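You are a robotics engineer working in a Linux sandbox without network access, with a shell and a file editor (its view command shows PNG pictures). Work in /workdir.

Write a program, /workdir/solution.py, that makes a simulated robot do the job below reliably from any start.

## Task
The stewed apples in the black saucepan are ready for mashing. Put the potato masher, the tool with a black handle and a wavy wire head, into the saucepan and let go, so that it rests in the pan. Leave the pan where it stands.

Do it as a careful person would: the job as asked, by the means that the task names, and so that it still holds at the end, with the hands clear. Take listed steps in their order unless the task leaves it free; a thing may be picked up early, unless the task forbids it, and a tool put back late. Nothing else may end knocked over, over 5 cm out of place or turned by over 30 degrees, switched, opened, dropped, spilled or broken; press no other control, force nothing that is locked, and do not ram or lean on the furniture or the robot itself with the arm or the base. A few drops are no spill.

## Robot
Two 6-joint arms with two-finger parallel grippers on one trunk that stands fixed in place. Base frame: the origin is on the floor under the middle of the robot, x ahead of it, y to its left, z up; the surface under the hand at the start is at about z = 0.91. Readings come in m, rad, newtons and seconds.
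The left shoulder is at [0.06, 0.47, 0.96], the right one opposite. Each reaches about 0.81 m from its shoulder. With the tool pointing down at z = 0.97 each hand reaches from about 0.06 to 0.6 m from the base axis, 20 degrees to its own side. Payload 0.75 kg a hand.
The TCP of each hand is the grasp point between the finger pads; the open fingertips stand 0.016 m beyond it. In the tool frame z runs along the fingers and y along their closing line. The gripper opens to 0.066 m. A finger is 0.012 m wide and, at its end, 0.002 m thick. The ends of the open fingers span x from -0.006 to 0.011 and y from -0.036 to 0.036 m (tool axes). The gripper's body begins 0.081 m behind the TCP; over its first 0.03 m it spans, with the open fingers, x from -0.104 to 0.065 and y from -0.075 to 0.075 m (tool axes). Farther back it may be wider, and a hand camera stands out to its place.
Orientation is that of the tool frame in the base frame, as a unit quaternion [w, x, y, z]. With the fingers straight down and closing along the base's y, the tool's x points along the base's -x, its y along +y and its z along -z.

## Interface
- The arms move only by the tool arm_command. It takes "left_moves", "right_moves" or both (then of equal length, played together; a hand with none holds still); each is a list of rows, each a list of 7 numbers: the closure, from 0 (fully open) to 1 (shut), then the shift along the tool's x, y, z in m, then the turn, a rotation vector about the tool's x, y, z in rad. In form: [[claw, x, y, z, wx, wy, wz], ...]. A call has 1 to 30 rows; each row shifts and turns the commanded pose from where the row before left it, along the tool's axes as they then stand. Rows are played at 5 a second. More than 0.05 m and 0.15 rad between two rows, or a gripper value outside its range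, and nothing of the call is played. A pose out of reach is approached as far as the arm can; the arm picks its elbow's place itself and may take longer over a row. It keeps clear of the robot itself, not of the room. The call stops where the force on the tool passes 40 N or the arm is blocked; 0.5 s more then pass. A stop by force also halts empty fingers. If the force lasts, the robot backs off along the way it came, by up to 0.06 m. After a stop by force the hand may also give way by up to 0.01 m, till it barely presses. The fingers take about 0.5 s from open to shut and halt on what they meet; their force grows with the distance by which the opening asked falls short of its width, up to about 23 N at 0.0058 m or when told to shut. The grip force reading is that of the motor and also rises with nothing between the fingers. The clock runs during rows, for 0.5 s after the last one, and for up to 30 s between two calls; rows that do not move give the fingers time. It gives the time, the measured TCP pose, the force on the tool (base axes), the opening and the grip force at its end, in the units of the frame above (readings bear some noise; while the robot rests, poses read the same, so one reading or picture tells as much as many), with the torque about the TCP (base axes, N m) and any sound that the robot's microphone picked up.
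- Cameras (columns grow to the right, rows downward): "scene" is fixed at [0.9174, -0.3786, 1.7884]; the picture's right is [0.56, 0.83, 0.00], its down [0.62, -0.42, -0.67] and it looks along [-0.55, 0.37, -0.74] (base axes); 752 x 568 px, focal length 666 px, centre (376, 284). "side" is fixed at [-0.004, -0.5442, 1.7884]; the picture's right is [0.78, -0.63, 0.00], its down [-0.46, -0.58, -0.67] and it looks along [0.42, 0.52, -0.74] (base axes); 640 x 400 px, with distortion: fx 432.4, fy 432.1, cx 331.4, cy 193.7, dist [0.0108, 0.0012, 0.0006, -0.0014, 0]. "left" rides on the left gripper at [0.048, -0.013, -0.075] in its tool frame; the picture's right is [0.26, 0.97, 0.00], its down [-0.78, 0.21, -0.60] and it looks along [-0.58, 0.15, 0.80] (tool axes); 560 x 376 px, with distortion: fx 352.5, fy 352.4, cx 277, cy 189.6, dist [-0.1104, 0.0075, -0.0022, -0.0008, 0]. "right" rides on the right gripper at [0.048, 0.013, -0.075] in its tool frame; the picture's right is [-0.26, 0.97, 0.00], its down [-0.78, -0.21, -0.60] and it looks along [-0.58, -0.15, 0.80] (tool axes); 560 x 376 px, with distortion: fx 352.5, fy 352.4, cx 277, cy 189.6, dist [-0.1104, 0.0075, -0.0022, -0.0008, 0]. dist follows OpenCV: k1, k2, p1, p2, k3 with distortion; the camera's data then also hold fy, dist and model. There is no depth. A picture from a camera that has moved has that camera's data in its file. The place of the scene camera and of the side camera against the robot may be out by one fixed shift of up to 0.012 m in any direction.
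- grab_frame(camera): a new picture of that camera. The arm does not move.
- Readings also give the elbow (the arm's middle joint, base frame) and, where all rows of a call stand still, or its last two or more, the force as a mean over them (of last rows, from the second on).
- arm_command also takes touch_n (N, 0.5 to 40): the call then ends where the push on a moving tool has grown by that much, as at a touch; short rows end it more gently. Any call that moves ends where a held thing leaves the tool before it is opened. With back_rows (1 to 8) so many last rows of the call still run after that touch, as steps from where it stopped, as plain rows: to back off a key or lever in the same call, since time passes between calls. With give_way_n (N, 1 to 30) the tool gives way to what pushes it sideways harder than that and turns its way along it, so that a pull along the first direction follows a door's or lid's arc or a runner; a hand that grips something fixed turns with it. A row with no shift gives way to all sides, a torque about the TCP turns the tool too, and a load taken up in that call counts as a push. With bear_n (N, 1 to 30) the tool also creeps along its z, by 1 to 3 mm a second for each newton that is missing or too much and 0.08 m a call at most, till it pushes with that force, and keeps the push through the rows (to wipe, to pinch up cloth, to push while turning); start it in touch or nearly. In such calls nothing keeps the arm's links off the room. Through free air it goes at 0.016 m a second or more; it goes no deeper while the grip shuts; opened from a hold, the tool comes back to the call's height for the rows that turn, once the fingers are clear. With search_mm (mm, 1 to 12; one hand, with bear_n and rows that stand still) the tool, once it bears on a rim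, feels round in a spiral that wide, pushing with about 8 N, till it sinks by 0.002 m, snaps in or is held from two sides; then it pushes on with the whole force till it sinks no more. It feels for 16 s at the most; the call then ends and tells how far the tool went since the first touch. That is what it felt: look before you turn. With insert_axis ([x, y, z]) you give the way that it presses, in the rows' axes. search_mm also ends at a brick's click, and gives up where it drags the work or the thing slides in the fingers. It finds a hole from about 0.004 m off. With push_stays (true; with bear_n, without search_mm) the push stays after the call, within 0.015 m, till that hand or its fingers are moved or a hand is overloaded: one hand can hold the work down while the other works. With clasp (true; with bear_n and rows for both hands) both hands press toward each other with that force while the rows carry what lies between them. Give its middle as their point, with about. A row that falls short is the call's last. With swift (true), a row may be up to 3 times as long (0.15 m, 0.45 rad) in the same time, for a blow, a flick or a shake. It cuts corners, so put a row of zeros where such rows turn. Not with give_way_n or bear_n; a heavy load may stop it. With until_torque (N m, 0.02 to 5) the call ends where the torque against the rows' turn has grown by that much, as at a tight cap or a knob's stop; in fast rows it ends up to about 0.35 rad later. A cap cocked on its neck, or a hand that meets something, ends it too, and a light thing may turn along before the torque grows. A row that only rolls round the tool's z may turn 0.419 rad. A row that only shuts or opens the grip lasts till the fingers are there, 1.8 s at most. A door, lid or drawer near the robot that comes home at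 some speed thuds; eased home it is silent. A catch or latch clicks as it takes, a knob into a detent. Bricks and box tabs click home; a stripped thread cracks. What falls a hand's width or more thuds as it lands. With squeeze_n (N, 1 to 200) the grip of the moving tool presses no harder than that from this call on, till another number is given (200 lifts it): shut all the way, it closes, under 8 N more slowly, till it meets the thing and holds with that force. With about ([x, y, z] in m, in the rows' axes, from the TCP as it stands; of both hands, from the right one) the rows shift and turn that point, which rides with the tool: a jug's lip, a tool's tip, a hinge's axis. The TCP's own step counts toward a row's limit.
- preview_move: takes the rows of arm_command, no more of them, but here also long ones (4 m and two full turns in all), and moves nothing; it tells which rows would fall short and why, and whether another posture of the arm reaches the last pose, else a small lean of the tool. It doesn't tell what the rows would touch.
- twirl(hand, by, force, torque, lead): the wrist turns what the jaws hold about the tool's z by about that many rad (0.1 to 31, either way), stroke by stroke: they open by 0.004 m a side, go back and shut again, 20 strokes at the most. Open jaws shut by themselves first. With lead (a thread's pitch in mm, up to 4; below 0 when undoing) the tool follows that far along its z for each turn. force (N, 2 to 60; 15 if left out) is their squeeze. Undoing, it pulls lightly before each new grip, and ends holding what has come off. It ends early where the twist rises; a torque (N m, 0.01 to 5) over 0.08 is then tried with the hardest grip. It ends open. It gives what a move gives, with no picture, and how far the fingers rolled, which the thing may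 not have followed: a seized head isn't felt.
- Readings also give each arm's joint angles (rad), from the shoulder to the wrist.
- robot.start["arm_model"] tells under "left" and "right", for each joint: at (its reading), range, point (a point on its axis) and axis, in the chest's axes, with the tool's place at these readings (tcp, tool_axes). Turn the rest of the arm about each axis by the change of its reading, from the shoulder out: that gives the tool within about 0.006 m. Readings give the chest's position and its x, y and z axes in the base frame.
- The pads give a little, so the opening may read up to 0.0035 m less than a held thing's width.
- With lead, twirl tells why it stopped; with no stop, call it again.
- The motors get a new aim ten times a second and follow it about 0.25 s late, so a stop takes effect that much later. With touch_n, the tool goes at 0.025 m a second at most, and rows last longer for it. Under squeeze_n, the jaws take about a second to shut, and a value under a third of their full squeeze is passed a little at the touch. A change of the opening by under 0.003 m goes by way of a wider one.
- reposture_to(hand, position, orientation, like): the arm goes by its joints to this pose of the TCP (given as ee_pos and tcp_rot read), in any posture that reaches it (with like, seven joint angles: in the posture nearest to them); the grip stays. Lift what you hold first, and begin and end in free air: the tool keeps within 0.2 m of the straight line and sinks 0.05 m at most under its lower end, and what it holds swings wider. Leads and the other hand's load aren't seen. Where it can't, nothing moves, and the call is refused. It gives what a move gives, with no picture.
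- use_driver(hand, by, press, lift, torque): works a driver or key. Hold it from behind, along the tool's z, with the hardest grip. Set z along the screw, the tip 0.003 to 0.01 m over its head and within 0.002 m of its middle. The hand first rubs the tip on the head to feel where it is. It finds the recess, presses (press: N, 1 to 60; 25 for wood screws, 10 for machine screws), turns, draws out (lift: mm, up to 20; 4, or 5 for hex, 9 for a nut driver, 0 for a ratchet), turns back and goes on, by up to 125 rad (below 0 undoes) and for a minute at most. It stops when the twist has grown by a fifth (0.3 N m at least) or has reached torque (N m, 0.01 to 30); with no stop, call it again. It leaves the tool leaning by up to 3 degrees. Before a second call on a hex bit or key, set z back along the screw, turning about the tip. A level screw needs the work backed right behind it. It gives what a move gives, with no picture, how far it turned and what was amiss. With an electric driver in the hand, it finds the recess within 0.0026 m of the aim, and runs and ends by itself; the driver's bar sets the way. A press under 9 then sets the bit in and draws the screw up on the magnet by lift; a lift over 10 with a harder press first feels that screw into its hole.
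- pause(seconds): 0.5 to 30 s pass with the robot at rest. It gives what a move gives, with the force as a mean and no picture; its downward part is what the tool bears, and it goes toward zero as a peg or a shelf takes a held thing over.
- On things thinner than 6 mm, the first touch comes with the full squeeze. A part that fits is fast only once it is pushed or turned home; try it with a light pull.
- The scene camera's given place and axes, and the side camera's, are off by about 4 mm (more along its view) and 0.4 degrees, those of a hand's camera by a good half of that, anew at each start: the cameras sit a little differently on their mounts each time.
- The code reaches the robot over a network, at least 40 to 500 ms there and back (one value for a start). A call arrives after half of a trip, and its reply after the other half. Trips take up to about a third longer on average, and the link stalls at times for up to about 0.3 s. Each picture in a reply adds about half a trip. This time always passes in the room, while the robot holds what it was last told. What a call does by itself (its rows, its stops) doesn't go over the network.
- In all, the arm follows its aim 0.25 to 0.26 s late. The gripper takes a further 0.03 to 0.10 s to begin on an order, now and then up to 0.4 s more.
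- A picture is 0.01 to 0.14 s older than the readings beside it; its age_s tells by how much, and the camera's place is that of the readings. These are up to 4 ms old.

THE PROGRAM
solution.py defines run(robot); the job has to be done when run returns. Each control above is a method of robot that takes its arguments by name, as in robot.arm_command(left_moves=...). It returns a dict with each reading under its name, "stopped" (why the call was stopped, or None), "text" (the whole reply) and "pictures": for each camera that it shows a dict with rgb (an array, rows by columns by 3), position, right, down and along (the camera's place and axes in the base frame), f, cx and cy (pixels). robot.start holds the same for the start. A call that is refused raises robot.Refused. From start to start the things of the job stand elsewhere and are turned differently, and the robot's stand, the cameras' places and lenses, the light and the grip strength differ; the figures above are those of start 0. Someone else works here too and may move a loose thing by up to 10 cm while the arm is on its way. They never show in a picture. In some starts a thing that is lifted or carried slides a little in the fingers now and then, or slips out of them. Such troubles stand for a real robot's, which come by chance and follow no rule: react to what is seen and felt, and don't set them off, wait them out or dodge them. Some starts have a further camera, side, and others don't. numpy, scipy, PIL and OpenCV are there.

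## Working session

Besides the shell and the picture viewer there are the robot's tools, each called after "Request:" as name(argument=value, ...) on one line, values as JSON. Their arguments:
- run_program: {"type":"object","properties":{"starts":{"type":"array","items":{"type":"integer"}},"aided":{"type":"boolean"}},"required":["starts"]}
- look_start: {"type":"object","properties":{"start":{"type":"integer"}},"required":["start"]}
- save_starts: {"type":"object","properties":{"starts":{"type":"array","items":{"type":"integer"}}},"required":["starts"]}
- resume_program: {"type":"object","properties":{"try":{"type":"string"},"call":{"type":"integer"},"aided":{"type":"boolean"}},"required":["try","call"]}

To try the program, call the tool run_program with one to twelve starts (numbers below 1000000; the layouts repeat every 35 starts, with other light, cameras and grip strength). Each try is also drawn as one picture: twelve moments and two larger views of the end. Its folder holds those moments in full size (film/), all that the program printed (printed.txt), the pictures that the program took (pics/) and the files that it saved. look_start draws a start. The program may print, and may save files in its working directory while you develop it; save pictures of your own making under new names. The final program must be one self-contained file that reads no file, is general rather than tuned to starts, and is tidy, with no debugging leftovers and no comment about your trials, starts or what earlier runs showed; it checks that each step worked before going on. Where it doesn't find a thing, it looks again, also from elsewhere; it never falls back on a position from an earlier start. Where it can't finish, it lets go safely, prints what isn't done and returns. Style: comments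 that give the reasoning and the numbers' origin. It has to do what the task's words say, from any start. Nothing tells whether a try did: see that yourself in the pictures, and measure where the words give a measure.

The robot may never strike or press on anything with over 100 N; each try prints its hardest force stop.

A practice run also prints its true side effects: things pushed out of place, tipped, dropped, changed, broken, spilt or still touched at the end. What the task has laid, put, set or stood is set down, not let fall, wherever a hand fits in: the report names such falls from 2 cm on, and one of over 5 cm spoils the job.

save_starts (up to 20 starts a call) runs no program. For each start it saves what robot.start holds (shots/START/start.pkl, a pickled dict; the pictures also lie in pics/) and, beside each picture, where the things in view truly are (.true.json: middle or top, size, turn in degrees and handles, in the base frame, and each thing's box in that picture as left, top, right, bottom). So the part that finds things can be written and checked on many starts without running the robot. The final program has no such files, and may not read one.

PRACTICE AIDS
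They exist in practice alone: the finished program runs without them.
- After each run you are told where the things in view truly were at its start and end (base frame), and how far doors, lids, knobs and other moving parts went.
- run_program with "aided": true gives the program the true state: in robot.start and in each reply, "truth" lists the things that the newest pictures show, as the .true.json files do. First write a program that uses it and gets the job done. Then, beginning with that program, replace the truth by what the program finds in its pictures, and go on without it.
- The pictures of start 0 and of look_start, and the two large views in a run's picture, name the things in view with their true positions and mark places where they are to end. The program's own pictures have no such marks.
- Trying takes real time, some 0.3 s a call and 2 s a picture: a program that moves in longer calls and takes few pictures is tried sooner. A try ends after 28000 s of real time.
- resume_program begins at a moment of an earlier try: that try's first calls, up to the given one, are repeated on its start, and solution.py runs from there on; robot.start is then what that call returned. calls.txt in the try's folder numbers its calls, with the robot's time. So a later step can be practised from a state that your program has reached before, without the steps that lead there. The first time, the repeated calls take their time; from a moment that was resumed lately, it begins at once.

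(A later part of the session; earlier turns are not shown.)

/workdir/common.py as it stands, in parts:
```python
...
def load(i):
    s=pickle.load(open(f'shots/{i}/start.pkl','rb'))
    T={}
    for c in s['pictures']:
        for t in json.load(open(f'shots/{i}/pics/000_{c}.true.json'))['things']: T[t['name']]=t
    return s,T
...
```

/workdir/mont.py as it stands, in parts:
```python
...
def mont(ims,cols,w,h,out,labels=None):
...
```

View /workdir/v/z.png

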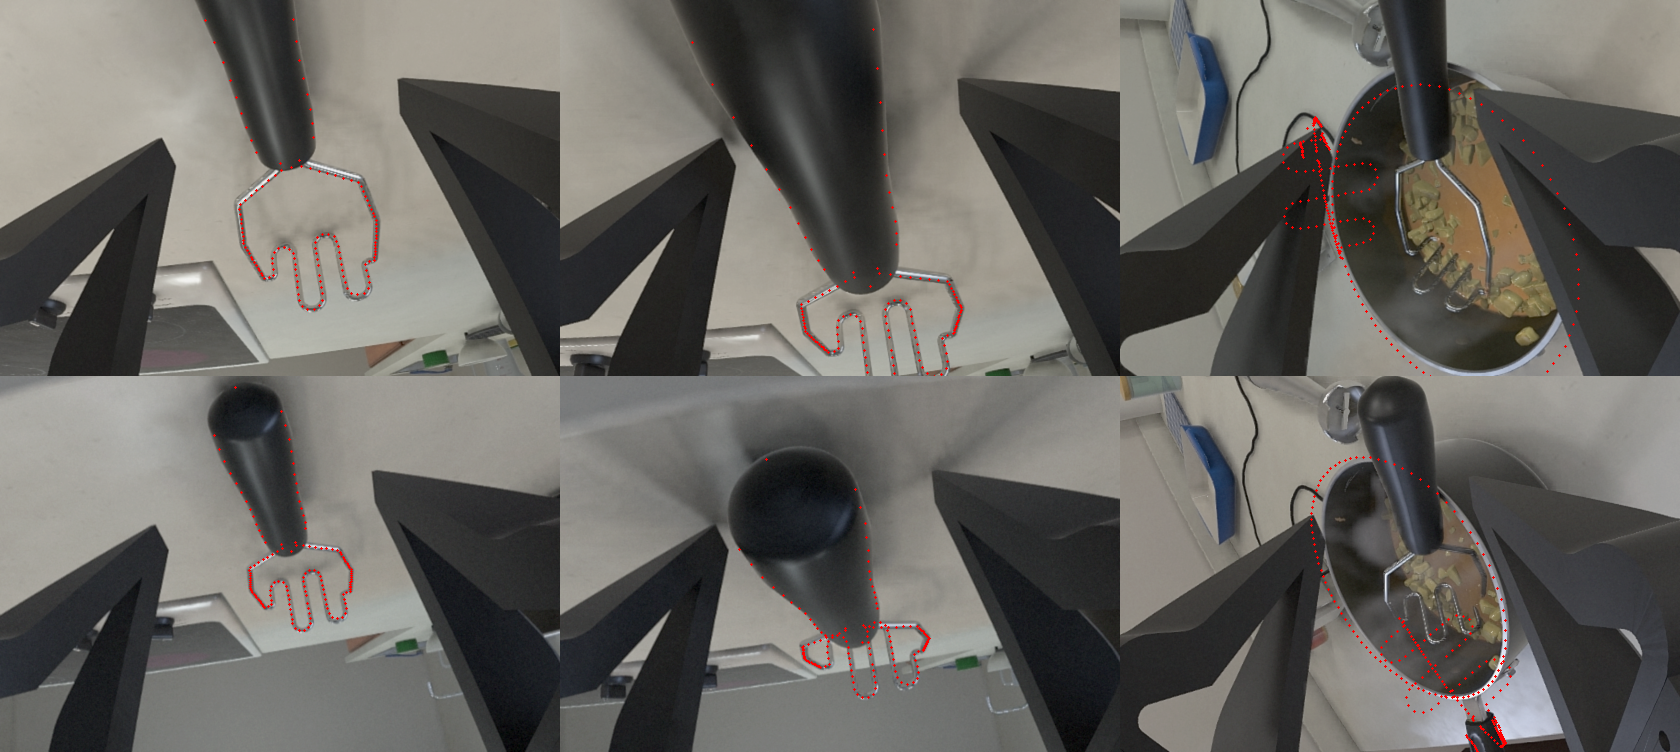

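```bash
cd /workdir; ls; wc src/*; cat src/p1.py
```

```text
base_exp.py
clr.py
common.py
fing.py
fitpan.py
mont.py
pics
runs
shots
solution.py
src
start0
t1.py
t2.py
v
  446  2599 20072 src/p1.py
"""Put the potato masher into the saucepan and let go.

The masher is longer than the pan is wide and its handle is the heavy end. It
stays in only with its head on the pan's floor near one wall and its handle
leaning on the opposite rim, so that is how it is set down. It is gripped at
its balance point. Where no arm can both take it that way and reach the pan,
it is first moved to a bare piece of the counter from which one can.

Masher and pan are found by fitting their shapes to the pictures: roughly with
the fixed cameras, then exactly with the camera of the hand that acts, whose
errors it shares with the fingers. Units are m and rad; a pose is a 4 x 4
matrix in the base frame, and most functions take whole arrays of them.
"""
from dataclasses import dataclass, replace

import cv2
import numpy as np
from numpy import radians
from numpy.linalg import inv, norm
from scipy.spatial.transform import Rotation


# ------------------------------------------------------------------ geometry

X, Y, Z = np.eye(3)


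def turn(axis, angle=1.0):
    """Rotation matrices for the rotation vectors angle * axis."""
    vector = np.asarray(angle, float)[..., None] * axis
    matrix = Rotation.from_rotvec(vector.reshape(-1, 3)).as_matrix()
    return matrix.reshape(vector.shape[:-1] + (3, 3))


def pose(rotation=np.eye(3), position=np.zeros(3)):
    position = np.asarray(position, float)
    shape = np.broadcast_shapes(rotation.shape[:-2], position.shape[:-1])
    result = np.zeros(shape + (4, 4))
    result[..., :3, :3] = rotation
    result[..., :3, 3] = position
    result[..., 3, 3] = 1
    return result


def shifted(frame, shift):
    return pose(position=shift) @ frame


def carried(frame, points):
    """Base coordinates of points that are given in a frame."""
    points = np.asarray(points, float)
    if points.ndim == 1:
        return frame[..., :3, :3] @ points + frame[..., :3, 3]
    return points @ np.swapaxes(frame[..., :3, :3], -1, -2) + frame[..., None, :3, 3]


def xyz(x, y, z):
    return np.stack(np.broadcast_arrays(x, y, z), -1).astype(float)


def unit(vector):
    return vector / (norm(vector, axis=-1, keepdims=True) + 1e-12)


def grid(*values):
    """All combinations of the values, one flat array for each argument."""
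    return [a.ravel() for a in np.meshgrid(*values, indexing="ij")]


def circle(radius, height=0.0, count=90):
    angle = np.linspace(0, 2 * np.pi, count, endpoint=False)
    return xyz(radius * np.cos(angle), radius * np.sin(angle), height)


# -------------------------------------------------------------------- shapes
# Sizes of the masher, the pan and the fingers are measured from pictures.

COUNTER = 0.91

# Masher frame: origin in the middle of the wavy head, x along the handle to
# its end, y across the wire frame.
HANDLE_X = np.linspace(0.143, 0.239, 13)
HANDLE_R = np.interp(HANDLE_X, [0.143, 0.155, 0.185, 0.222, 0.239],
                     [0.0133, 0.0138, 0.0130, 0.0146, 0.0136])
BALANCE = 0.158     # x of the centre of mass: the handle outweighs the wire
LYING_HEIGHT = COUNTER + 0.020      # of the balance point, on the counter
LYING_SLOPE = radians(-4)           # the head props the front up


def wire_points():
    """Points 5 mm apart along the wire. Its halves differ by half a turn."""
    arc = np.linspace(0, np.pi, 7)
    bend_y, bend_z = 0.009 * np.cos(arc), 0.009 * np.sin(arc)
    half = np.vstack([
        [(0.133, 0.0045, 0), (0.126, 0.005, 0), (0.104, 0.033, 0),
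         (0.058, 0.0435, 0), (0, 0.0435, 0), (0, 0.036, 0)],
        xyz(0, 0.027 + bend_y, -0.016 - bend_z),
        xyz(0, 0.009 + bend_y, 0.0215 + bend_z),
        [(0, 0, 0)]])
    length = np.r_[0, np.cumsum(norm(np.diff(half, axis=0), axis=1))]
    steps = np.arange(0.002, length[-1], 0.005)
    half = np.stack([np.interp(steps, length, c) for c in half.T], -1)
    return np.vstack([half, half[::-1] * (1, -1, -1)])


WIRE = wire_points()
MASHER_POINTS = np.vstack([WIRE[::3], xyz(HANDLE_X, 0, 0)])
MASHER_RADII = np.r_[np.full(len(WIRE[::3]), 0.002), HANDLE_R]

# Pan frame: origin in the middle of the rim, x towards the pan's handle.
RIM_RADIUS = 0.101
RIM_HEIGHT = COUNTER + 0.118
PAN_DEPTH = 0.102
APPLE_DEPTH = 0.065
PAN_HANDLE = xyz(np.linspace(0.13, 0.275, 12), 0,
                 np.interp(np.arange(12), [0, 6, 11], [-0.008, 0.012, 0.014]))
PAN_HANDLE_R = 0.014


def masher_pose(point, yaw, slope, roll, at=BALANCE):
    """The masher with its axis through point at x = at; yaw and slope are the
    handle's direction."""
    rotation = turn(Z, yaw) @ turn(-Y, slope) @ turn(X, roll)
    return pose(rotation, point - at * rotation[..., 0])


def lying_pose(x, y, yaw, roll=0.0):
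    return masher_pose(xyz(x, y, LYING_HEIGHT), yaw, LYING_SLOPE, roll)


def masher_angles(masher):
    yaw, pitch, roll = Rotation.from_matrix(masher[:3, :3]).as_euler("ZYX")
    return yaw, -pitch, roll


def finger_points(opening, side, thickness=1.0):
    """Points on a finger's back (thickness 1) or pad (0) in the tool frame.
    It widens from its tip to 0.048 x 0.023 at 0.061 behind it."""
    along, across = grid(np.linspace(0, 1.15, 9), np.linspace(-1, 1, 3))
    x = (1 - along) * (0.0025 + 0.0075 * across) + along * 0.024 * across
    y = opening / 2 + thickness * (0.003 + 0.02 * along)
    return xyz(x, side * y, 0.016 - 0.061 * along)


# -------------------------------------------------------------------- seeing

def blurred(image, sigma):
    return cv2.GaussianBlur(image, (0, 0), sigma)


def ramp(value, low, high):
    return np.clip((value - low) / (high - low), 0, 1)


class View:
    """A picture with its camera model and the feature maps for the fits.

    The maps come in three levels, coarse to fine. For a hand's camera, tool
    and opening tell where the fingers hide the view.
    """

    def __init__(self, picture, tool=None, opening=None):
        self.origin = np.array(picture["position"], float)
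        self.axes = np.array([picture[k] for k in ("right", "down", "along")], float)
        self.focal = np.array([picture["f"], picture.get("fy", picture["f"])])
        self.centre = np.array([picture["cx"], picture["cy"]])
        self.distortion = picture.get("dist")
        self.on_hand = tool is not None
        rgb = np.ascontiguousarray(picture["rgb"], np.uint8)

        self.open = np.ones(rgb.shape[:2], np.float32)
        if self.on_hand:
            for side in (-1, 1):
                finger = np.vstack([finger_points(opening, side, t) for t in (0, 1.4)])
                self.paint(self.open, carried(tool, finger), 0)

        # The bright part of a picture is mostly counter, which serves as the
        # white against which exposure and colour cast are taken out.
        grey = rgb.mean(2, dtype=np.float32)
        white = np.median(rgb[grey >= np.percentile(grey, 75)], axis=0).astype(np.float32)
        self.grey = grey / white.mean()

        def lightness_and_yellow(image):
            log = np.log((image.astype(np.float32) + 12) / (white + 12))
            return log.mean(2), (log[..., 0] + log[..., 1]) / 2 - log[..., 2]

        # A median over twice the wire's width wipes the wire out. Against that
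        # it is lighter or darker on plain ground and greyer on the apples.
        self.light, yellow = lightness_and_yellow(blurred(rgb, 0.6))
        ground, ground_yellow = lightness_and_yellow(
            cv2.medianBlur(rgb, 31 if self.on_hand else 9))
        self.apples = ramp(ground_yellow, 0.2, 0.35)
        thin = (self.apples * ramp(ground_yellow - yellow, 0.12, 0.35)
                + (1 - self.apples) * ramp(abs(self.light - ground), 0.03, 0.16))

        self.blur = (7.0, 3.0, 1.2) if self.on_hand else (2.5, 1.4, 0.8)     # px
        wire_px = 2.5 if self.on_hand else 0.6
        widths = [np.hypot(b, wire_px) for b in self.blur]
        self.wires = [(blurred(thin, w) - blurred(thin, 3 * w)) * gain
                      for w, gain in zip(widths, (4.0, 2.6, 2.2))]
        self.greys = [blurred(self.grey, b) for b in self.blur]
        # The bare rim is bright in blue, where apples and pan are both dark.
        blue = rgb[..., 2].astype(np.float32)
        self.blues = [np.log(blurred(blue, b) + 12) for b in self.blur]

    def project(self, points):
        local = (points - self.origin) @ self.axes.T
        depth = np.maximum(local[..., 2], 1e-3)
        x, y = local[..., 0] / depth, local[..., 1] / depth
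        if self.distortion is not None:
            k1, k2, p1, p2, k3 = self.distortion
            # Capped, as the polynomial folds back outside the picture.
            x, y = np.clip(x, -9, 9), np.clip(y, -9, 9)
            r = np.minimum(x * x + y * y, 1.6)
            gain = 1 + r * (k1 + r * (k2 + r * k3))
            x, y = (x * gain + 2 * p1 * x * y + p2 * (r + 2 * x * x),
                    y * gain + 2 * p2 * x * y + p1 * (r + 2 * y * y))
        return (np.stack([x, y], -1) * self.focal + self.centre).astype(np.float32)

    def sample(self, image, points, border=cv2.BORDER_REPLICATE):
        pixels = self.project(points)
        table = pixels.reshape(-1, pixels.shape[-2], 2)
        # cv2.remap takes fewer than 32768 rows at a time.
        parts = [cv2.remap(image, table[i:i + 30000], None, cv2.INTER_LINEAR, borderMode=border)
                 for i in range(0, len(table), 30000)]
        return np.vstack(parts).reshape(pixels.shape[:-1])

    def shows(self, points):
        return self.sample(self.open, points, cv2.BORDER_CONSTANT)

    def paint(self, image, points, value):
        outline = cv2.convexHull(self.project(points).round().astype(np.int32))
        cv2.fillConvexPoly(image, outline, value)

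    def blur_size(self, points, level):
        """The length that the blur of a level spans at these points."""
        distance = norm(points - self.origin, axis=-1, keepdims=True)
        return distance * self.blur[level] / self.focal[0]


def seen_mean(values, shown, least):
    """Mean over the points in view; it fades where under a share least are."""
    return (values * shown).sum(-1) / np.maximum(shown.sum(-1), least * shown.shape[-1])


def wire_match(view, masher, level):
    points = carried(masher, WIRE)
    found = np.clip(view.sample(view.wires[level], points), -0.3, 1.2)
    return seen_mean(found, view.shows(points), 0.4)


def handle_match(view, masher, level):
    """How well the handle's outline parts dark inside from lighter outside."""
    centres = carried(masher, xyz(HANDLE_X, 0, 0))
    rays = unit(centres - view.origin)
    across = unit(np.cross(masher[..., None, :3, 0], rays))
    ends = np.cross(rays, across)[..., [0, -1], :] * [[-0.8], [1.0]]
    outward = np.concatenate([across, -across, ends], -2)
    index = np.r_[0:len(HANDLE_X), 0:len(HANDLE_X), 0, -1]
    outline = centres[..., index, :] + HANDLE_R[index, None] * outward
    step = 1.5 * view.blur_size(outline, level) * outward
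    inside = view.sample(view.greys[level], outline - step)
    outside = view.sample(view.greys[level], outline + step)
    contrast = np.clip(1.7 * (outside - inside) / (outside + 0.08), -0.2, 1.2)
    return seen_mean(contrast, view.shows(outline + step), 0.35 if view.on_hand else 0.8)


def masher_match(views, masher, level=2):
    """About 1 for a masher in plain view and under 0.4 for anything else."""
    total = 0
    for view in views:
        wire, handle = wire_match(view, masher, level), handle_match(view, masher, level)
        total = total + (wire + handle + np.minimum(wire, handle)) / 3
    return total / len(views)


def rim_match(view, pan, level=2):
    """How well a light line runs along the rim. Outside it there may be
    counter, which is lighter still, so that side is not held against it."""
    centre = pan[..., None, :3, 3]
    points = carried(pan, circle(RIM_RADIUS))
    tangent = np.cross(pan[..., None, :3, 2], points - centre)
    outward = unit(np.cross(points - view.origin, tangent))
    step = (0.002 + 2 * view.blur_size(points, level)) * outward
    inner, rim, outer = (view.sample(view.blues[level], points + k * step) for k in (-1, 0, 1))
    scale = (0.15, 0.3, 0.45)[level]
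    over_inner, over_outer = np.tanh((rim - inner) / scale), np.tanh((rim - outer) / scale)
    line = np.maximum(np.minimum(over_inner, over_outer), 0)
    return seen_mean(0.3 * over_inner + line, view.shows(points), 0.45)


def fit(match, guess, frame, spread, tries=1500):
    """The pose near guess that matches best, and its match.

    spread holds the expected errors of guess: three shifts and three turns
    about the axes of frame. A cloud of trial poses is drawn together round
    its best members (the cross-entropy method), from blurred to sharp maps.
    """
    random = np.random.default_rng(0)
    local = inv(frame) @ guess

    def poses(errors):
        errors = errors * spread
        return frame @ pose(turn(errors[..., 3:]), errors[..., :3]) @ local

    cloud = random.normal(size=(tries, 6)) * random.uniform(0.1, 1.4, (tries, 1))
    for level in [0] * 4 + [1] * 6 + [2] * 12:
        # An error of twice the spread has to gain 0.03 in match.
        merit = match(poses(cloud), level) - 0.0075 * (cloud ** 2).sum(1)
        best = cloud[np.argsort(-merit)[:30]]
        scatter = 1.7 * np.cov(best.T) + 1e-4 * np.eye(6)
        cloud = np.vstack([best[:5], random.multivariate_normal(best[:15].mean(0), scatter, 220)])
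    result = poses(best[0])
    return result, float(match(result, 2))


def fit_masher(views, guess, frame, spread):
    return fit(lambda masher, level: masher_match(views, masher, level), guess, frame, spread)


def best_masher(view, guesses, spread, keep):
    """Fit the few best of many guesses that differ from one another."""
    merit = np.concatenate([masher_match([view], guesses[i:i + 4000], 0)
                            for i in range(0, len(guesses), 4000)])
    ends = carried(guesses, xyz([0, HANDLE_X[-1]], 0, 0))
    fits = []
    for _ in range(keep):
        i = merit.argmax()
        about = guesses[i] @ pose(position=BALANCE * X)
        about = about @ pose(turn(-X, masher_angles(guesses[i])[2]))
        fits.append(fit_masher([view], guesses[i], about, spread))
        merit[norm(ends - ends[i], axis=-1).max(-1) < 0.025] = -1
    return max(fits, key=lambda found: found[1])


# A map of the counter in 5 mm cells, out to beyond the arms' reach.
CELL = 0.005
MAP_X, MAP_Y = np.meshgrid(np.arange(0.1, 1.15, CELL), np.arange(-0.9, 0.9, CELL), indexing="ij")


def find_lying_masher(view):
    """The best match for a masher on the counter: (pose, match)."""
    cells = xyz(MAP_X, MAP_Y, LYING_HEIGHT)
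    grey = view.sample(view.greys[2], cells)
    # Only the middles of dark patches as thick as the handle are tried, and only
    # in mostly light surroundings, which leaves out the robot's black table.
    core = cv2.dilate(grey, np.ones((3, 3)))
    around = cv2.medianBlur((100 * grey).clip(0, 255).astype(np.uint8), 21) / 100
    merit = (around - core) / (around + 0.1) * view.shows(cells) * (core < 0.45) * (around > 0.25)
    merit *= merit > cv2.dilate(merit, np.ones((3, 3))) - 0.03
    spots = np.argsort(-merit, axis=None)[:800]
    spot, yaw = grid(spots, radians(np.arange(0, 360, 6)))
    guesses = masher_pose(cells.reshape(-1, 3)[spot] - 0.002 * Z, yaw, LYING_SLOPE, 0.0,
                          at=HANDLE_X.mean())
    # The head can also lie on a slanting edge, so the roll is left wide.
    return best_masher(view, guesses, [0.006, 0.004, 0.001, 0.4, 0.02, 0.06], keep=3)


def find_masher_at_rim(view, pan):
    """The best match for a masher that leans on the rim or lies across it."""
    random = np.random.default_rng(0)
    count = 60000
    bearing = random.uniform(0, 2 * np.pi, count)
    at = random.uniform(0.05, 0.22, count)
    lift = np.where(at > HANDLE_X[0] - 0.01, 0.016, 0.005)
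    point = pan[:3, 3] + xyz(RIM_RADIUS * np.cos(bearing), RIM_RADIUS * np.sin(bearing), lift)
    guesses = masher_pose(point, bearing + random.normal(0, 0.4, count),
                          random.uniform(-0.9, 0.7, count),
                          random.uniform(-np.pi / 2, np.pi / 2, count), at[:, None])
    above_counter = carried(guesses, MASHER_POINTS)[..., 2].min(-1) > COUNTER
    return best_masher(view, guesses[above_counter], [0.01, 0.006, 0.004, 0.4, 0.1, 0.1], keep=6)


def fit_pan(view, guess, reach):
    """The upright pan within reach of guess, by its rim: (pose, match)."""
    steps = np.arange(-reach, reach + 1e-6, 0.004)
    guesses = shifted(guess, xyz(*grid(steps, steps), 0))
    guess = guesses[rim_match(view, guesses, 1).argmax()]
    return fit(lambda pan, level: rim_match(view, pan, max(level, 1)), guess, guess,
               [0.004, 0.004, 0.002, 0, 0, 0], tries=300)


def find_pan(view):
    """The rim round the largest patch of apple colour: (pose, match)."""
    cells = xyz(MAP_X, MAP_Y, RIM_HEIGHT - APPLE_DEPTH / 2)
    share = blurred(view.sample(view.apples, cells) * view.shows(cells), 0.04 / CELL)
    # Wood is yellow too, but goes on beyond the size of a pan.
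    merit = share - blurred(share, 0.1 / CELL)
    fits = []
    for _ in range(3):
        spot = np.unravel_index(merit.argmax(), merit.shape)
        pan, match = fit_pan(view, pose(position=(*cells[spot][:2], RIM_HEIGHT)), 0.06)
        fits.append((pan, match * ramp(share[spot], 0.1, 0.3)))
        merit[norm(cells - cells[spot], axis=-1) < 0.12] = -1
    return max(fits, key=lambda found: found[1])


def pan_handle_match(view, pan):
    """A dark bar with an edge on both sides, on a bright bracket."""
    bar = carried(pan, PAN_HANDLE)
    side = pan[..., None, :3, 1]
    middle = view.sample(view.greys[1], bar)
    edges = [abs(view.sample(view.light, bar + s * (PAN_HANDLE_R + 0.005) * side)
                 - view.sample(view.light, bar + s * (PAN_HANDLE_R - 0.004) * side))
             for s in (-1, 1)]
    bracket = view.sample(view.light, carried(pan, xyz(0.113, [-0.022, 0, 0.022], -0.012)))
    shine = abs(bracket[..., 1] - (bracket[..., 0] + bracket[..., 2]) / 2)
    return (np.tanh(np.minimum(*edges) / 0.2).mean(-1) + 0.5 * np.tanh(shine / 0.5)
            - 2 * ramp(middle, 0.4, 0.7).mean(-1))


def pan_heading(sightings):
    """The direction of the pan's handle from pairs of a view and the pan in it."""
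    headings = radians(np.arange(0, 360, 1.5))
    merit = sum(pan_handle_match(view, pose(turn(Z, headings), pan[:3, 3]))
                for view, pan in sightings)
    return headings[(np.roll(merit, 1) + merit + np.roll(merit, -1)).argmax()]


def bare_counter(view, masher):
    """For each map cell, how far bare counter extends round it.

    Bare is what can be reached from the masher's place without crossing an
    edge in the picture; the hob, the floor and all things have such edges.
    """
    light = blurred(view.light, 1.0)
    slope = np.hypot(cv2.Sobel(light, -1, 1, 0), cv2.Sobel(light, -1, 0, 1)) / 8
    plain = ((slope < 0.022) & (view.greys[1] > 0.4)).astype(np.float32)
    own = np.zeros_like(plain)
    view.paint(own, (carried(masher, MASHER_POINTS)[:, None] + circle(0.03, count=8)).reshape(-1, 3), 1)
    cells = xyz(MAP_X, MAP_Y, COUNTER)
    _, parts = cv2.connectedComponents(
        cv2.erode(plain * (1 - own), np.ones((3, 3))).astype(np.uint8), connectivity=4)
    beside = parts[(cv2.dilate(own, np.ones((9, 9))) > own) & (parts > 0)]
    if not len(beside):
        return np.zeros(MAP_X.shape, np.float32)
    counter = (parts == np.bincount(beside).argmax()).astype(np.float32)
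    # The masher's own place counts too, as far as it lies within the counter.
    within = np.zeros_like(plain)
    cv2.fillConvexPoly(within, cv2.convexHull(cv2.findNonZero(counter)), 1)
    bare = view.sample(np.maximum(counter, cv2.dilate(own, np.ones((5, 5))) * within),
                       cells, cv2.BORDER_CONSTANT) > 0.5
    # Specks of grain are not things.
    _, parts, sizes, _ = cv2.connectedComponentsWithStats((~bare).astype(np.uint8))
    bare |= sizes[parts, cv2.CC_STAT_AREA] < 12
    return cv2.distanceTransform(bare.astype(np.uint8), cv2.DIST_L2, 5) * CELL
```

```bash
cd /workdir; cat base_exp.py; cat common.py; cat mont.py; cat t2.py; cat t1.py; tail -60 solution.py
```

```text
import numpy as np, pickle
from scipy.spatial.transform import Rotation as Rot
np.set_printoptions(precision=4,suppress=True,linewidth=200)
def rot(axis,a): return Rot.from_euler(axis,a).as_matrix()
def pose(R,p):
    T=np.eye(4);T[:3,:3]=R;T[:3,3]=p;return T
inv=np.linalg.inv
rad=np.radians
def lying(c,yaw):
    R=rot('z',yaw+np.pi)@rot('y',rad(4))
    return pose(R,np.r_[c[:2],.933]-R[:,0]*.125)
def grasp(s,beta,gamma,flip,w=0.002):
    z=np.array([-np.sin(beta),0,-np.cos(beta)]);y=np.array([0,-1.,0])*flip
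    return pose(rot('x',gamma)@np.c_[np.cross(y,z),y,z],[s,0,w])
def rest(pan,psi,phi,slope,d,z):
    R=rot('z',psi)@rot('y',-slope)@rot('x',phi)
    return pose(R,[pan[0]-d*np.cos(psi),pan[1]-d*np.sin(psi),z])
def ik(T,hand):
    w=T[:3,3]-.2*T[:3,2]-[.06,.47 if hand=='left' else -.47,.96]
    q1=np.arctan2(w[1],w[0]);r=np.hypot(*w[:2]);d=np.linalg.norm(w);a,b=.3058,.3
    if d>a+b: return d
    e=np.arccos((d*d-a*a-b*b)/(2*a*b));u=np.arctan2(r,w[2])-np.arctan2(b*np.sin(e),a+b*np.cos(e))
    W=(rot('z',q1)@rot('y',u+e)).T@T[:3,:3]
    return np.r_[d,q1,u-.197,e+.197,Rot.from_matrix(W).as_euler('ZYZ')]
class Arm:
    def __init__(s,robot,hand):
        s.r=robot;s.h=hand;s.last=robot.start;s.cmd=s.meas();s.claw=0;s.log=[]
    def meas(s):
        q=s.last[s.h+'_tcp_rot'];return pose(Rot.from_quat(q,scalar_first=True).as_matrix(),s.last[s.h+'_ee_pos'])
    def go(s,T,step=.03,turn=.1,still=0,**kw):
        A=s.cmd;rv=Rot.from_matrix(A[:3,:3].T@T[:3,:3]).as_rotvec();dp=T[:3,3]-A[:3,3]
        n=max(1,int(np.ceil(max(np.linalg.norm(dp)/step,np.linalg.norm(rv)/turn))))
        rows=[[s.claw,*((A[:3,:3]@Rot.from_rotvec(rv*i/n).as_matrix()).T@dp/n),*(rv/n)] for i in range(n)]+[[s.claw,0,0,0,0,0,0]]*still
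        rows=np.array(rows).tolist()
        for i in range(0,len(rows),30):
            s.last=s.r.arm_command(**{s.h+'_moves':rows[i:i+30]},**kw)
            if s.last['stopped']:break
        s.cmd=T;M=s.meas();L=s.last
        print('t',L['clock'],'cmd',T[:3,3],'err',M[:3,3]-T[:3,3],np.degrees(Rot.from_matrix(M[:3,:3]@T[:3,:3].T).as_rotvec()).round(1),'F',L[s.h+'_ft_force'],L[s.h+'_torque'],'w',L[s.h+'_gripper_width'],L[s.h+'_grip_force'],L['stopped'],list(L['pictures']))
    def look(s,*cams):
        for c in cams:
            r=s.r.grab_frame(camera=c);s.log.append(r)
            for t in r.get('truth',[]):
                if t['name']=='potato masher':print('   ',c,t)
        pickle.dump(s.log,open('log.pkl','wb'))
        return r
def up(T,d):
    T=T.copy();T[:3,3]+=d if np.ndim(d) else [0,0,d];return T
def truth(r):
    T={t['name']:t for t in r['truth']};m=T['potato masher'];t=T['saucepan']
    return lying(m['centre'],rad(m['yaw']-90)),np.array(t['centre'][:2])+rot('z',rad(t['yaw']+78))[:2,:2]@[.09,.01]
def fk(q,hand):
    u=q[1]+.197;R1=rot('z',q[0]);Rf=R1@rot('y',q[1]+q[2]);R=Rf@Rot.from_euler('ZYZ',q[3:]).as_matrix()
    return pose(R,np.array([.06,.47 if hand=='left' else -.47,.96])+.3058*(R1@rot('y',u))[:,2]+.3*Rf[:,2]+.2*R[:,2])
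def servo(A,T,n=3,tol=.002,**kw):
    for i in range(n):
        qt,qm,qc=[ik(X,A.h)[1:] for X in (T,A.meas(),A.cmd)]
        lag=qc-qm;need=qt-qm
        off=np.where((lag*need>0)|(abs(need)<.002),lag,0)
        A.go(fk(qt+off,A.h),**kw)
        if A.last['stopped']: A.cmd=A.meas();break
        e=A.meas()[:3,3]-T[:3,3]
        print('      servo',i,'need',need.round(3),'lag',(ik(A.cmd,A.h)-ik(A.meas(),A.h))[1:].round(3),'err',e)
        if np.linalg.norm(e)<tol:break
import pickle,json,numpy as np,cv2
from mont import mont
def load(i):
    s=pickle.load(open(f'shots/{i}/start.pkl','rb'))
    T={}
    for c in s['pictures']:
        for t in json.load(open(f'shots/{i}/pics/000_{c}.true.json'))['things']: T[t['name']]=t
    return s,T
def proj(c,P):
    d=np.asarray(P)-c['position']
    z=d@c['along'];x=d@c['right']/z;y=d@c['down']/z
    if 'dist' in c:
        k1,k2,p1,p2,k3=c['dist'];r=x*x+y*y;g=1+k1*r+k2*r*r+k3*r**3
        x,y=x*g+2*p1*x*y+p2*(r+2*x*x),y*g+p1*(r+2*y*y)+2*p2*x*y
    return np.stack([c['cx']+c['f']*x,c['cy']+c.get('fy',c['f'])*y],-1)
def pan_true(t):
    # offset from start 0: goal (0.501,0.051), centre (0.411,0.041), yaw -78
    a=np.radians(t['yaw']+78);R=np.array([[np.cos(a),-np.sin(a)],[np.sin(a),np.cos(a)]])
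    return np.array(t['centre'][:2])+R@[0.090,0.010]
import sys,cv2,numpy as np
def mont(ims,cols,w,h,out,labels=None):
    rows=(len(ims)+cols-1)//cols
    M=np.zeros((rows*h,cols*w,3),np.uint8)
    for i,im in enumerate(ims):
        if im is None: continue
        s=min(w/im.shape[1],h/im.shape[0])
        r=cv2.resize(im,(int(im.shape[1]*s),int(im.shape[0]*s)),interpolation=cv2.INTER_AREA if s<1 else cv2.INTER_CUBIC)
        if r.ndim==2: r=cv2.cvtColor(r,cv2.COLOR_GRAY2BGR)
        if labels: cv2.putText(r,str(labels[i]),(4,18),0,0.6,(0,255,255),2)
        y,x=divmod(i,cols); M[y*h:y*h+r.shape[0],x*w:x*w+r.shape[1]]=r
    cv2.imwrite(out,M)
from common import *
exec(open('src/p1.py').read())
np.set_printoptions(precision=4,suppress=True,linewidth=200)
s0=load(0)[0];cp=lambda c:pose(np.c_[c['right'],c['down'],c['along']],c['position'])
CT=inv(cp(s0['pictures']['right']))@pose(Rotation.from_quat(s0['right_tcp_rot'],scalar_first=True).as_matrix(),s0['right_ee_pos'])
def draw(c,v,M=None,P=None):
    im=(255*(c['rgb'][...,::-1]/255.)**.7).astype(np.uint8).copy()
    pts=[]
    if M is not None:
        ce=carried(M,xyz(HANDLE_X,0,0));a=unit(np.cross(M[:3,0],ce-v.origin))*HANDLE_R[:,None]
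        en=np.cross(unit(ce-v.origin),a)
        pts+=[carried(M,WIRE),ce+a,ce-a,ce[:1]-.8*en[:1],ce[-1:]+en[-1:]]
    if P is not None: pts+=[carried(P,circle(RIM_RADIUS))]
    for q in v.project(np.vstack(pts)): cv2.circle(im,tuple(q.round().astype(int)),1,(0,0,255),-1)
    return im
if __name__=='__main__':
  ims=[]
  for run in ['004_start0']+[f'006_start{i}' for i in (35,70,105,140,175,210)]:
    L=[r for r in pickle.load(open(f'runs/{run}/log.pkl','rb')) if 'right' in r['pictures']]
    for k in (0,1):
        r=L[k];c=r['pictures']['right'];T=cp(c)@CT;v=View(c,T,.066)
        M0=lying_pose(.414-.033,-.253-.0046,radians(188))
        M,sc=fit_masher([v],M0,pose(position=T[:3,3]),[.012,.012,.004,.05,.05,.07])
        print(run,k,'tcp z %.4f'%T[2,3],carried(M,BALANCE*X)-carried(M0,BALANCE*X),np.degrees(masher_angles(M)).round(1),round(sc,2))
        if run in('004_start0','006_start70'): ims.append(draw(c,v,M))
    r=L[-1];c=r['pictures']['right'];T=cp(c)@CT;v=View(c,T,.045)
    P,sc=fit(lambda p,l:rim_match(v,p,l),pose(position=(.501,.051,RIM_HEIGHT)),pose(position=T[:3,3]),[.012,.012,.008,.05,.05,0])
    print('   pan',P[:3,3],np.degrees(P[:2,2]).round(1),round(sc,2))
    if run in('004_start0','006_start140'):
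        M,sc=find_masher_at_rim(v,P);R=inv(P)@M
        print('   rest',carried(M,[.125,0,.0065]),[t['centre'] for t in r['truth'] if t['name']=='potato masher'],R[:3,3],np.degrees(masher_angles(R)),sc,(carried(R,WIRE)[:,2]).min()-.002)
        ims.append(draw(c,v,M,P))
  mont(ims,3,560,376,'v/z.png')
import sys,time
from common import *
exec(open('src/p1.py').read())
np.set_printoptions(precision=3,suppress=True,linewidth=200)
def job(i):
    s,T=load(i);m=T['potato masher'];p=pan_true(T['saucepan']);out=[];sg=[]
    for cam in ('scene','side'):
        if cam not in s['pictures']: continue
        t=time.process_time();v=View(s['pictures'][cam]);M,sc=find_lying_masher(v);P,ps=find_pan(v);sg.append((v,P))
        e=carried(M,[.125,0,.0065])-m['centre'];a=np.degrees(masher_angles(M))
        w=lambda x:(x+180)%360-180
        out.append([*e[:2]*1e3,w(a[0]-m['yaw']-90),a[2],sc,*(P[:2,3]-p)*1e3,ps,w(np.degrees(pan_heading([(v,P)]))-T['saucepan']['yaw']+112),time.process_time()-t])
    return out
if __name__=='__main__':
    from multiprocessing import Pool
    import os
    ids=sorted(int(x) for x in os.listdir('shots'))
    R=Pool(2).map(job,ids)
    for k in (0,1):
        A=np.array([r[k] for r in R if len(r)>k]);I=[i for i,r in zip(ids,R) if len(r)>k]
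        bad=(np.hypot(A[:,0],A[:,1])>28)|(abs(A[:,2])>5)|(A[:,4]<.55)|(np.hypot(A[:,5],A[:,6])>28)|(abs(A[:,8])>8)|(A[:,7]<.4)
        print('cam',k,len(A),'\nmed',np.median(A[~bad],0),'\nstd',A[~bad].std(0),'\nmin',A[~bad].min(0))
        for i,a,b in zip(I,A,bad):
            if b:print(i,a.round(2))
    def __init__(s,robot,hand):
        s.r=robot;s.h=hand;s.last=robot.start;s.cmd=s.meas();s.claw=0;s.log=[]
    def meas(s):
        q=s.last[s.h+'_tcp_rot'];return pose(Rot.from_quat(q,scalar_first=True).as_matrix(),s.last[s.h+'_ee_pos'])
    def go(s,T,step=.03,turn=.1,still=0,**kw):
        A=s.cmd;rv=Rot.from_matrix(A[:3,:3].T@T[:3,:3]).as_rotvec();dp=T[:3,3]-A[:3,3]
        n=max(1,int(np.ceil(max(np.linalg.norm(dp)/step,np.linalg.norm(rv)/turn))))
        rows=[[s.claw,*((A[:3,:3]@Rot.from_rotvec(rv*i/n).as_matrix()).T@dp/n),*(rv/n)] for i in range(n)]+[[s.claw,0,0,0,0,0,0]]*still
        rows=np.array(rows).tolist()
        for i in range(0,len(rows),30):
            s.last=s.r.arm_command(**{s.h+'_moves':rows[i:i+30]},**kw)
            if s.last['stopped']:break
        s.cmd=T;M=s.meas();L=s.last
        print('t',L['clock'],'cmd',T[:3,3],'err',M[:3,3]-T[:3,3],np.degrees(Rot.from_matrix(M[:3,:3]@T[:3,:3].T).as_rotvec()).round(1),'F',L[s.h+'_ft_force'],L[s.h+'_torque'],'w',L[s.h+'_gripper_width'],L[s.h+'_grip_force'],L['stopped'],list(L['pictures']))
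    def look(s,*cams):
        for c in cams:
            r=s.r.grab_frame(camera=c);s.log.append(r)
            for t in r.get('truth',[]):
                if t['name']=='potato masher':print('   ',c,t)
        pickle.dump(s.log,open('log.pkl','wb'))
        return r
def up(T,d):
    T=T.copy();T[:3,3]+=d if np.ndim(d) else [0,0,d];return T
def truth(r):
    T={t['name']:t for t in r['truth']};m=T['potato masher'];t=T['saucepan']
    return lying(m['centre'],rad(m['yaw']-90)),np.array(t['centre'][:2])+rot('z',rad(t['yaw']+78))[:2,:2]@[.09,.01]
def fk(q,hand):
    u=q[1]+.197;R1=rot('z',q[0]);Rf=R1@rot('y',q[1]+q[2]);R=Rf@Rot.from_euler('ZYZ',q[3:]).as_matrix()
    return pose(R,np.array([.06,.47 if hand=='left' else -.47,.96])+.3058*(R1@rot('y',u))[:,2]+.3*Rf[:,2]+.2*R[:,2])
def servo(A,T,n=3,tol=.002,**kw):
    for i in range(n):
        qt,qm,qc=[ik(X,A.h)[1:] for X in (T,A.meas(),A.cmd)]
        lag=qc-qm;need=qt-qm
        off=np.where((lag*need>0)|(abs(need)<.002),lag,0)
        A.go(fk(qt+off,A.h),**kw)
        if A.last['stopped']: A.cmd=A.meas();break
        e=A.meas()[:3,3]-T[:3,3]
        print('      servo',i,'need',need.round(3),'lag',(ik(A.cmd,A.h)-ik(A.meas(),A.h))[1:].round(3),'err',e)
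        if np.linalg.norm(e)<tol:break
def run(robot):
    M,pan=truth(robot.start);A=Arm(robot,'right')
    k=int(robot.start['pictures']['scene']['f']*10)%3
    d=[0.0,.025,.05][k];print('d',d,list(robot.start['pictures']))
    cams=[c for c in ('right','scene','side') if c in robot.start['pictures']]
    G=grasp(.215,rad(30),0,1,0);T=M@G
    servo(A,up(T,-.07*T[:3,2]),1);A.look('right')
    servo(A,up(T,.0),step=.01);A.look('right')
    A.claw=1;A.go(A.cmd,still=4);A.look('right')
    servo(A,up(T,.04),1,step=.01);A.look('right')
    servo(A,up(T,.16),1)
    psi,phi=rad(285),rad(55)
    sl=np.arctan2(1.044-.96,.1+d)
    servo(A,rest(pan,psi,phi,0,.02,1.10)@G,2);A.look(*cams)
    servo(A,rest(pan,psi,phi,rad(20),.02,1.03)@G,step=.015,turn=.06);A.look(*cams)
    servo(A,rest(pan,psi,phi,sl,d,.975)@G,step=.01)
    X=rest(pan,psi,phi,sl,d,.96)
    servo(A,X@G,step=.005);A.look(*cams);print('want',X@[.125,0,.0065,1])
    A.claw=.3;A.go(A.cmd,still=6);A.look('right')
    servo(A,up(A.meas(),-.08*A.cmd[:3,2]),1,step=.01,still=2);robot.pause(seconds=5);A.look(*cams)
    print('d',d,'.'*1500)
```

```bash
cd /workdir; ls runs; ls runs/006_start140 runs/006_start140/pics; python -c "
from common import *
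ims=[cv2.imread(f'shots/{i}/pics/000_scene.png') for i in (0,3,5,10,16,32)]
mont(ims,3,600,453,'v/z.png',[0,3,5,10,16,32])
import pickle
ims=[]
for run in ['004_start0']+[f'006_start{i}' for i in (35,70,105,140,175,210)]:
    L=[r for r in pickle.load(open(f'runs/{run}/log.pkl','rb')) if 'right' in r['pictures']]
    if run in ('004_start0','006_start140'):
        ims+=[r['pictures']['right']['rgb'][...,::-1] for r in L[-6:]]
mont(ims,3,560,376,'v/y.png')
"
```

```text
003_start0
004_start0
005_start0
006_start105
006_start140
006_start175
006_start210
006_start35
006_start70
runs/006_start140:
calls.txt
film
film.png
log.pkl
pics
printed.txt
solution.py

runs/006_start140/pics:
000_left.json
000_left.png
000_right.json
000_right.png
000_scene.json
000_scene.png
000_side.json
000_side.png
002_right.json
002_right.png
007_right.json
007_right.png
009_right.json
009_right.png
011_right.json
011_right.png
017_right.json
017_right.png
018_scene.json
018_scene.png
019_side.json
019_side.png
023_right.json
023_right.png
024_scene.json
024_scene.png
025_side.json
025_side.png
032_right.json
032_right.png
033_scene.json
033_scene.png
034_side.json
034_side.png
036_right.json
036_right.png
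041_right.json
041_right.png
042_scene.json
042_scene.png
043_side.json
043_side.png
```

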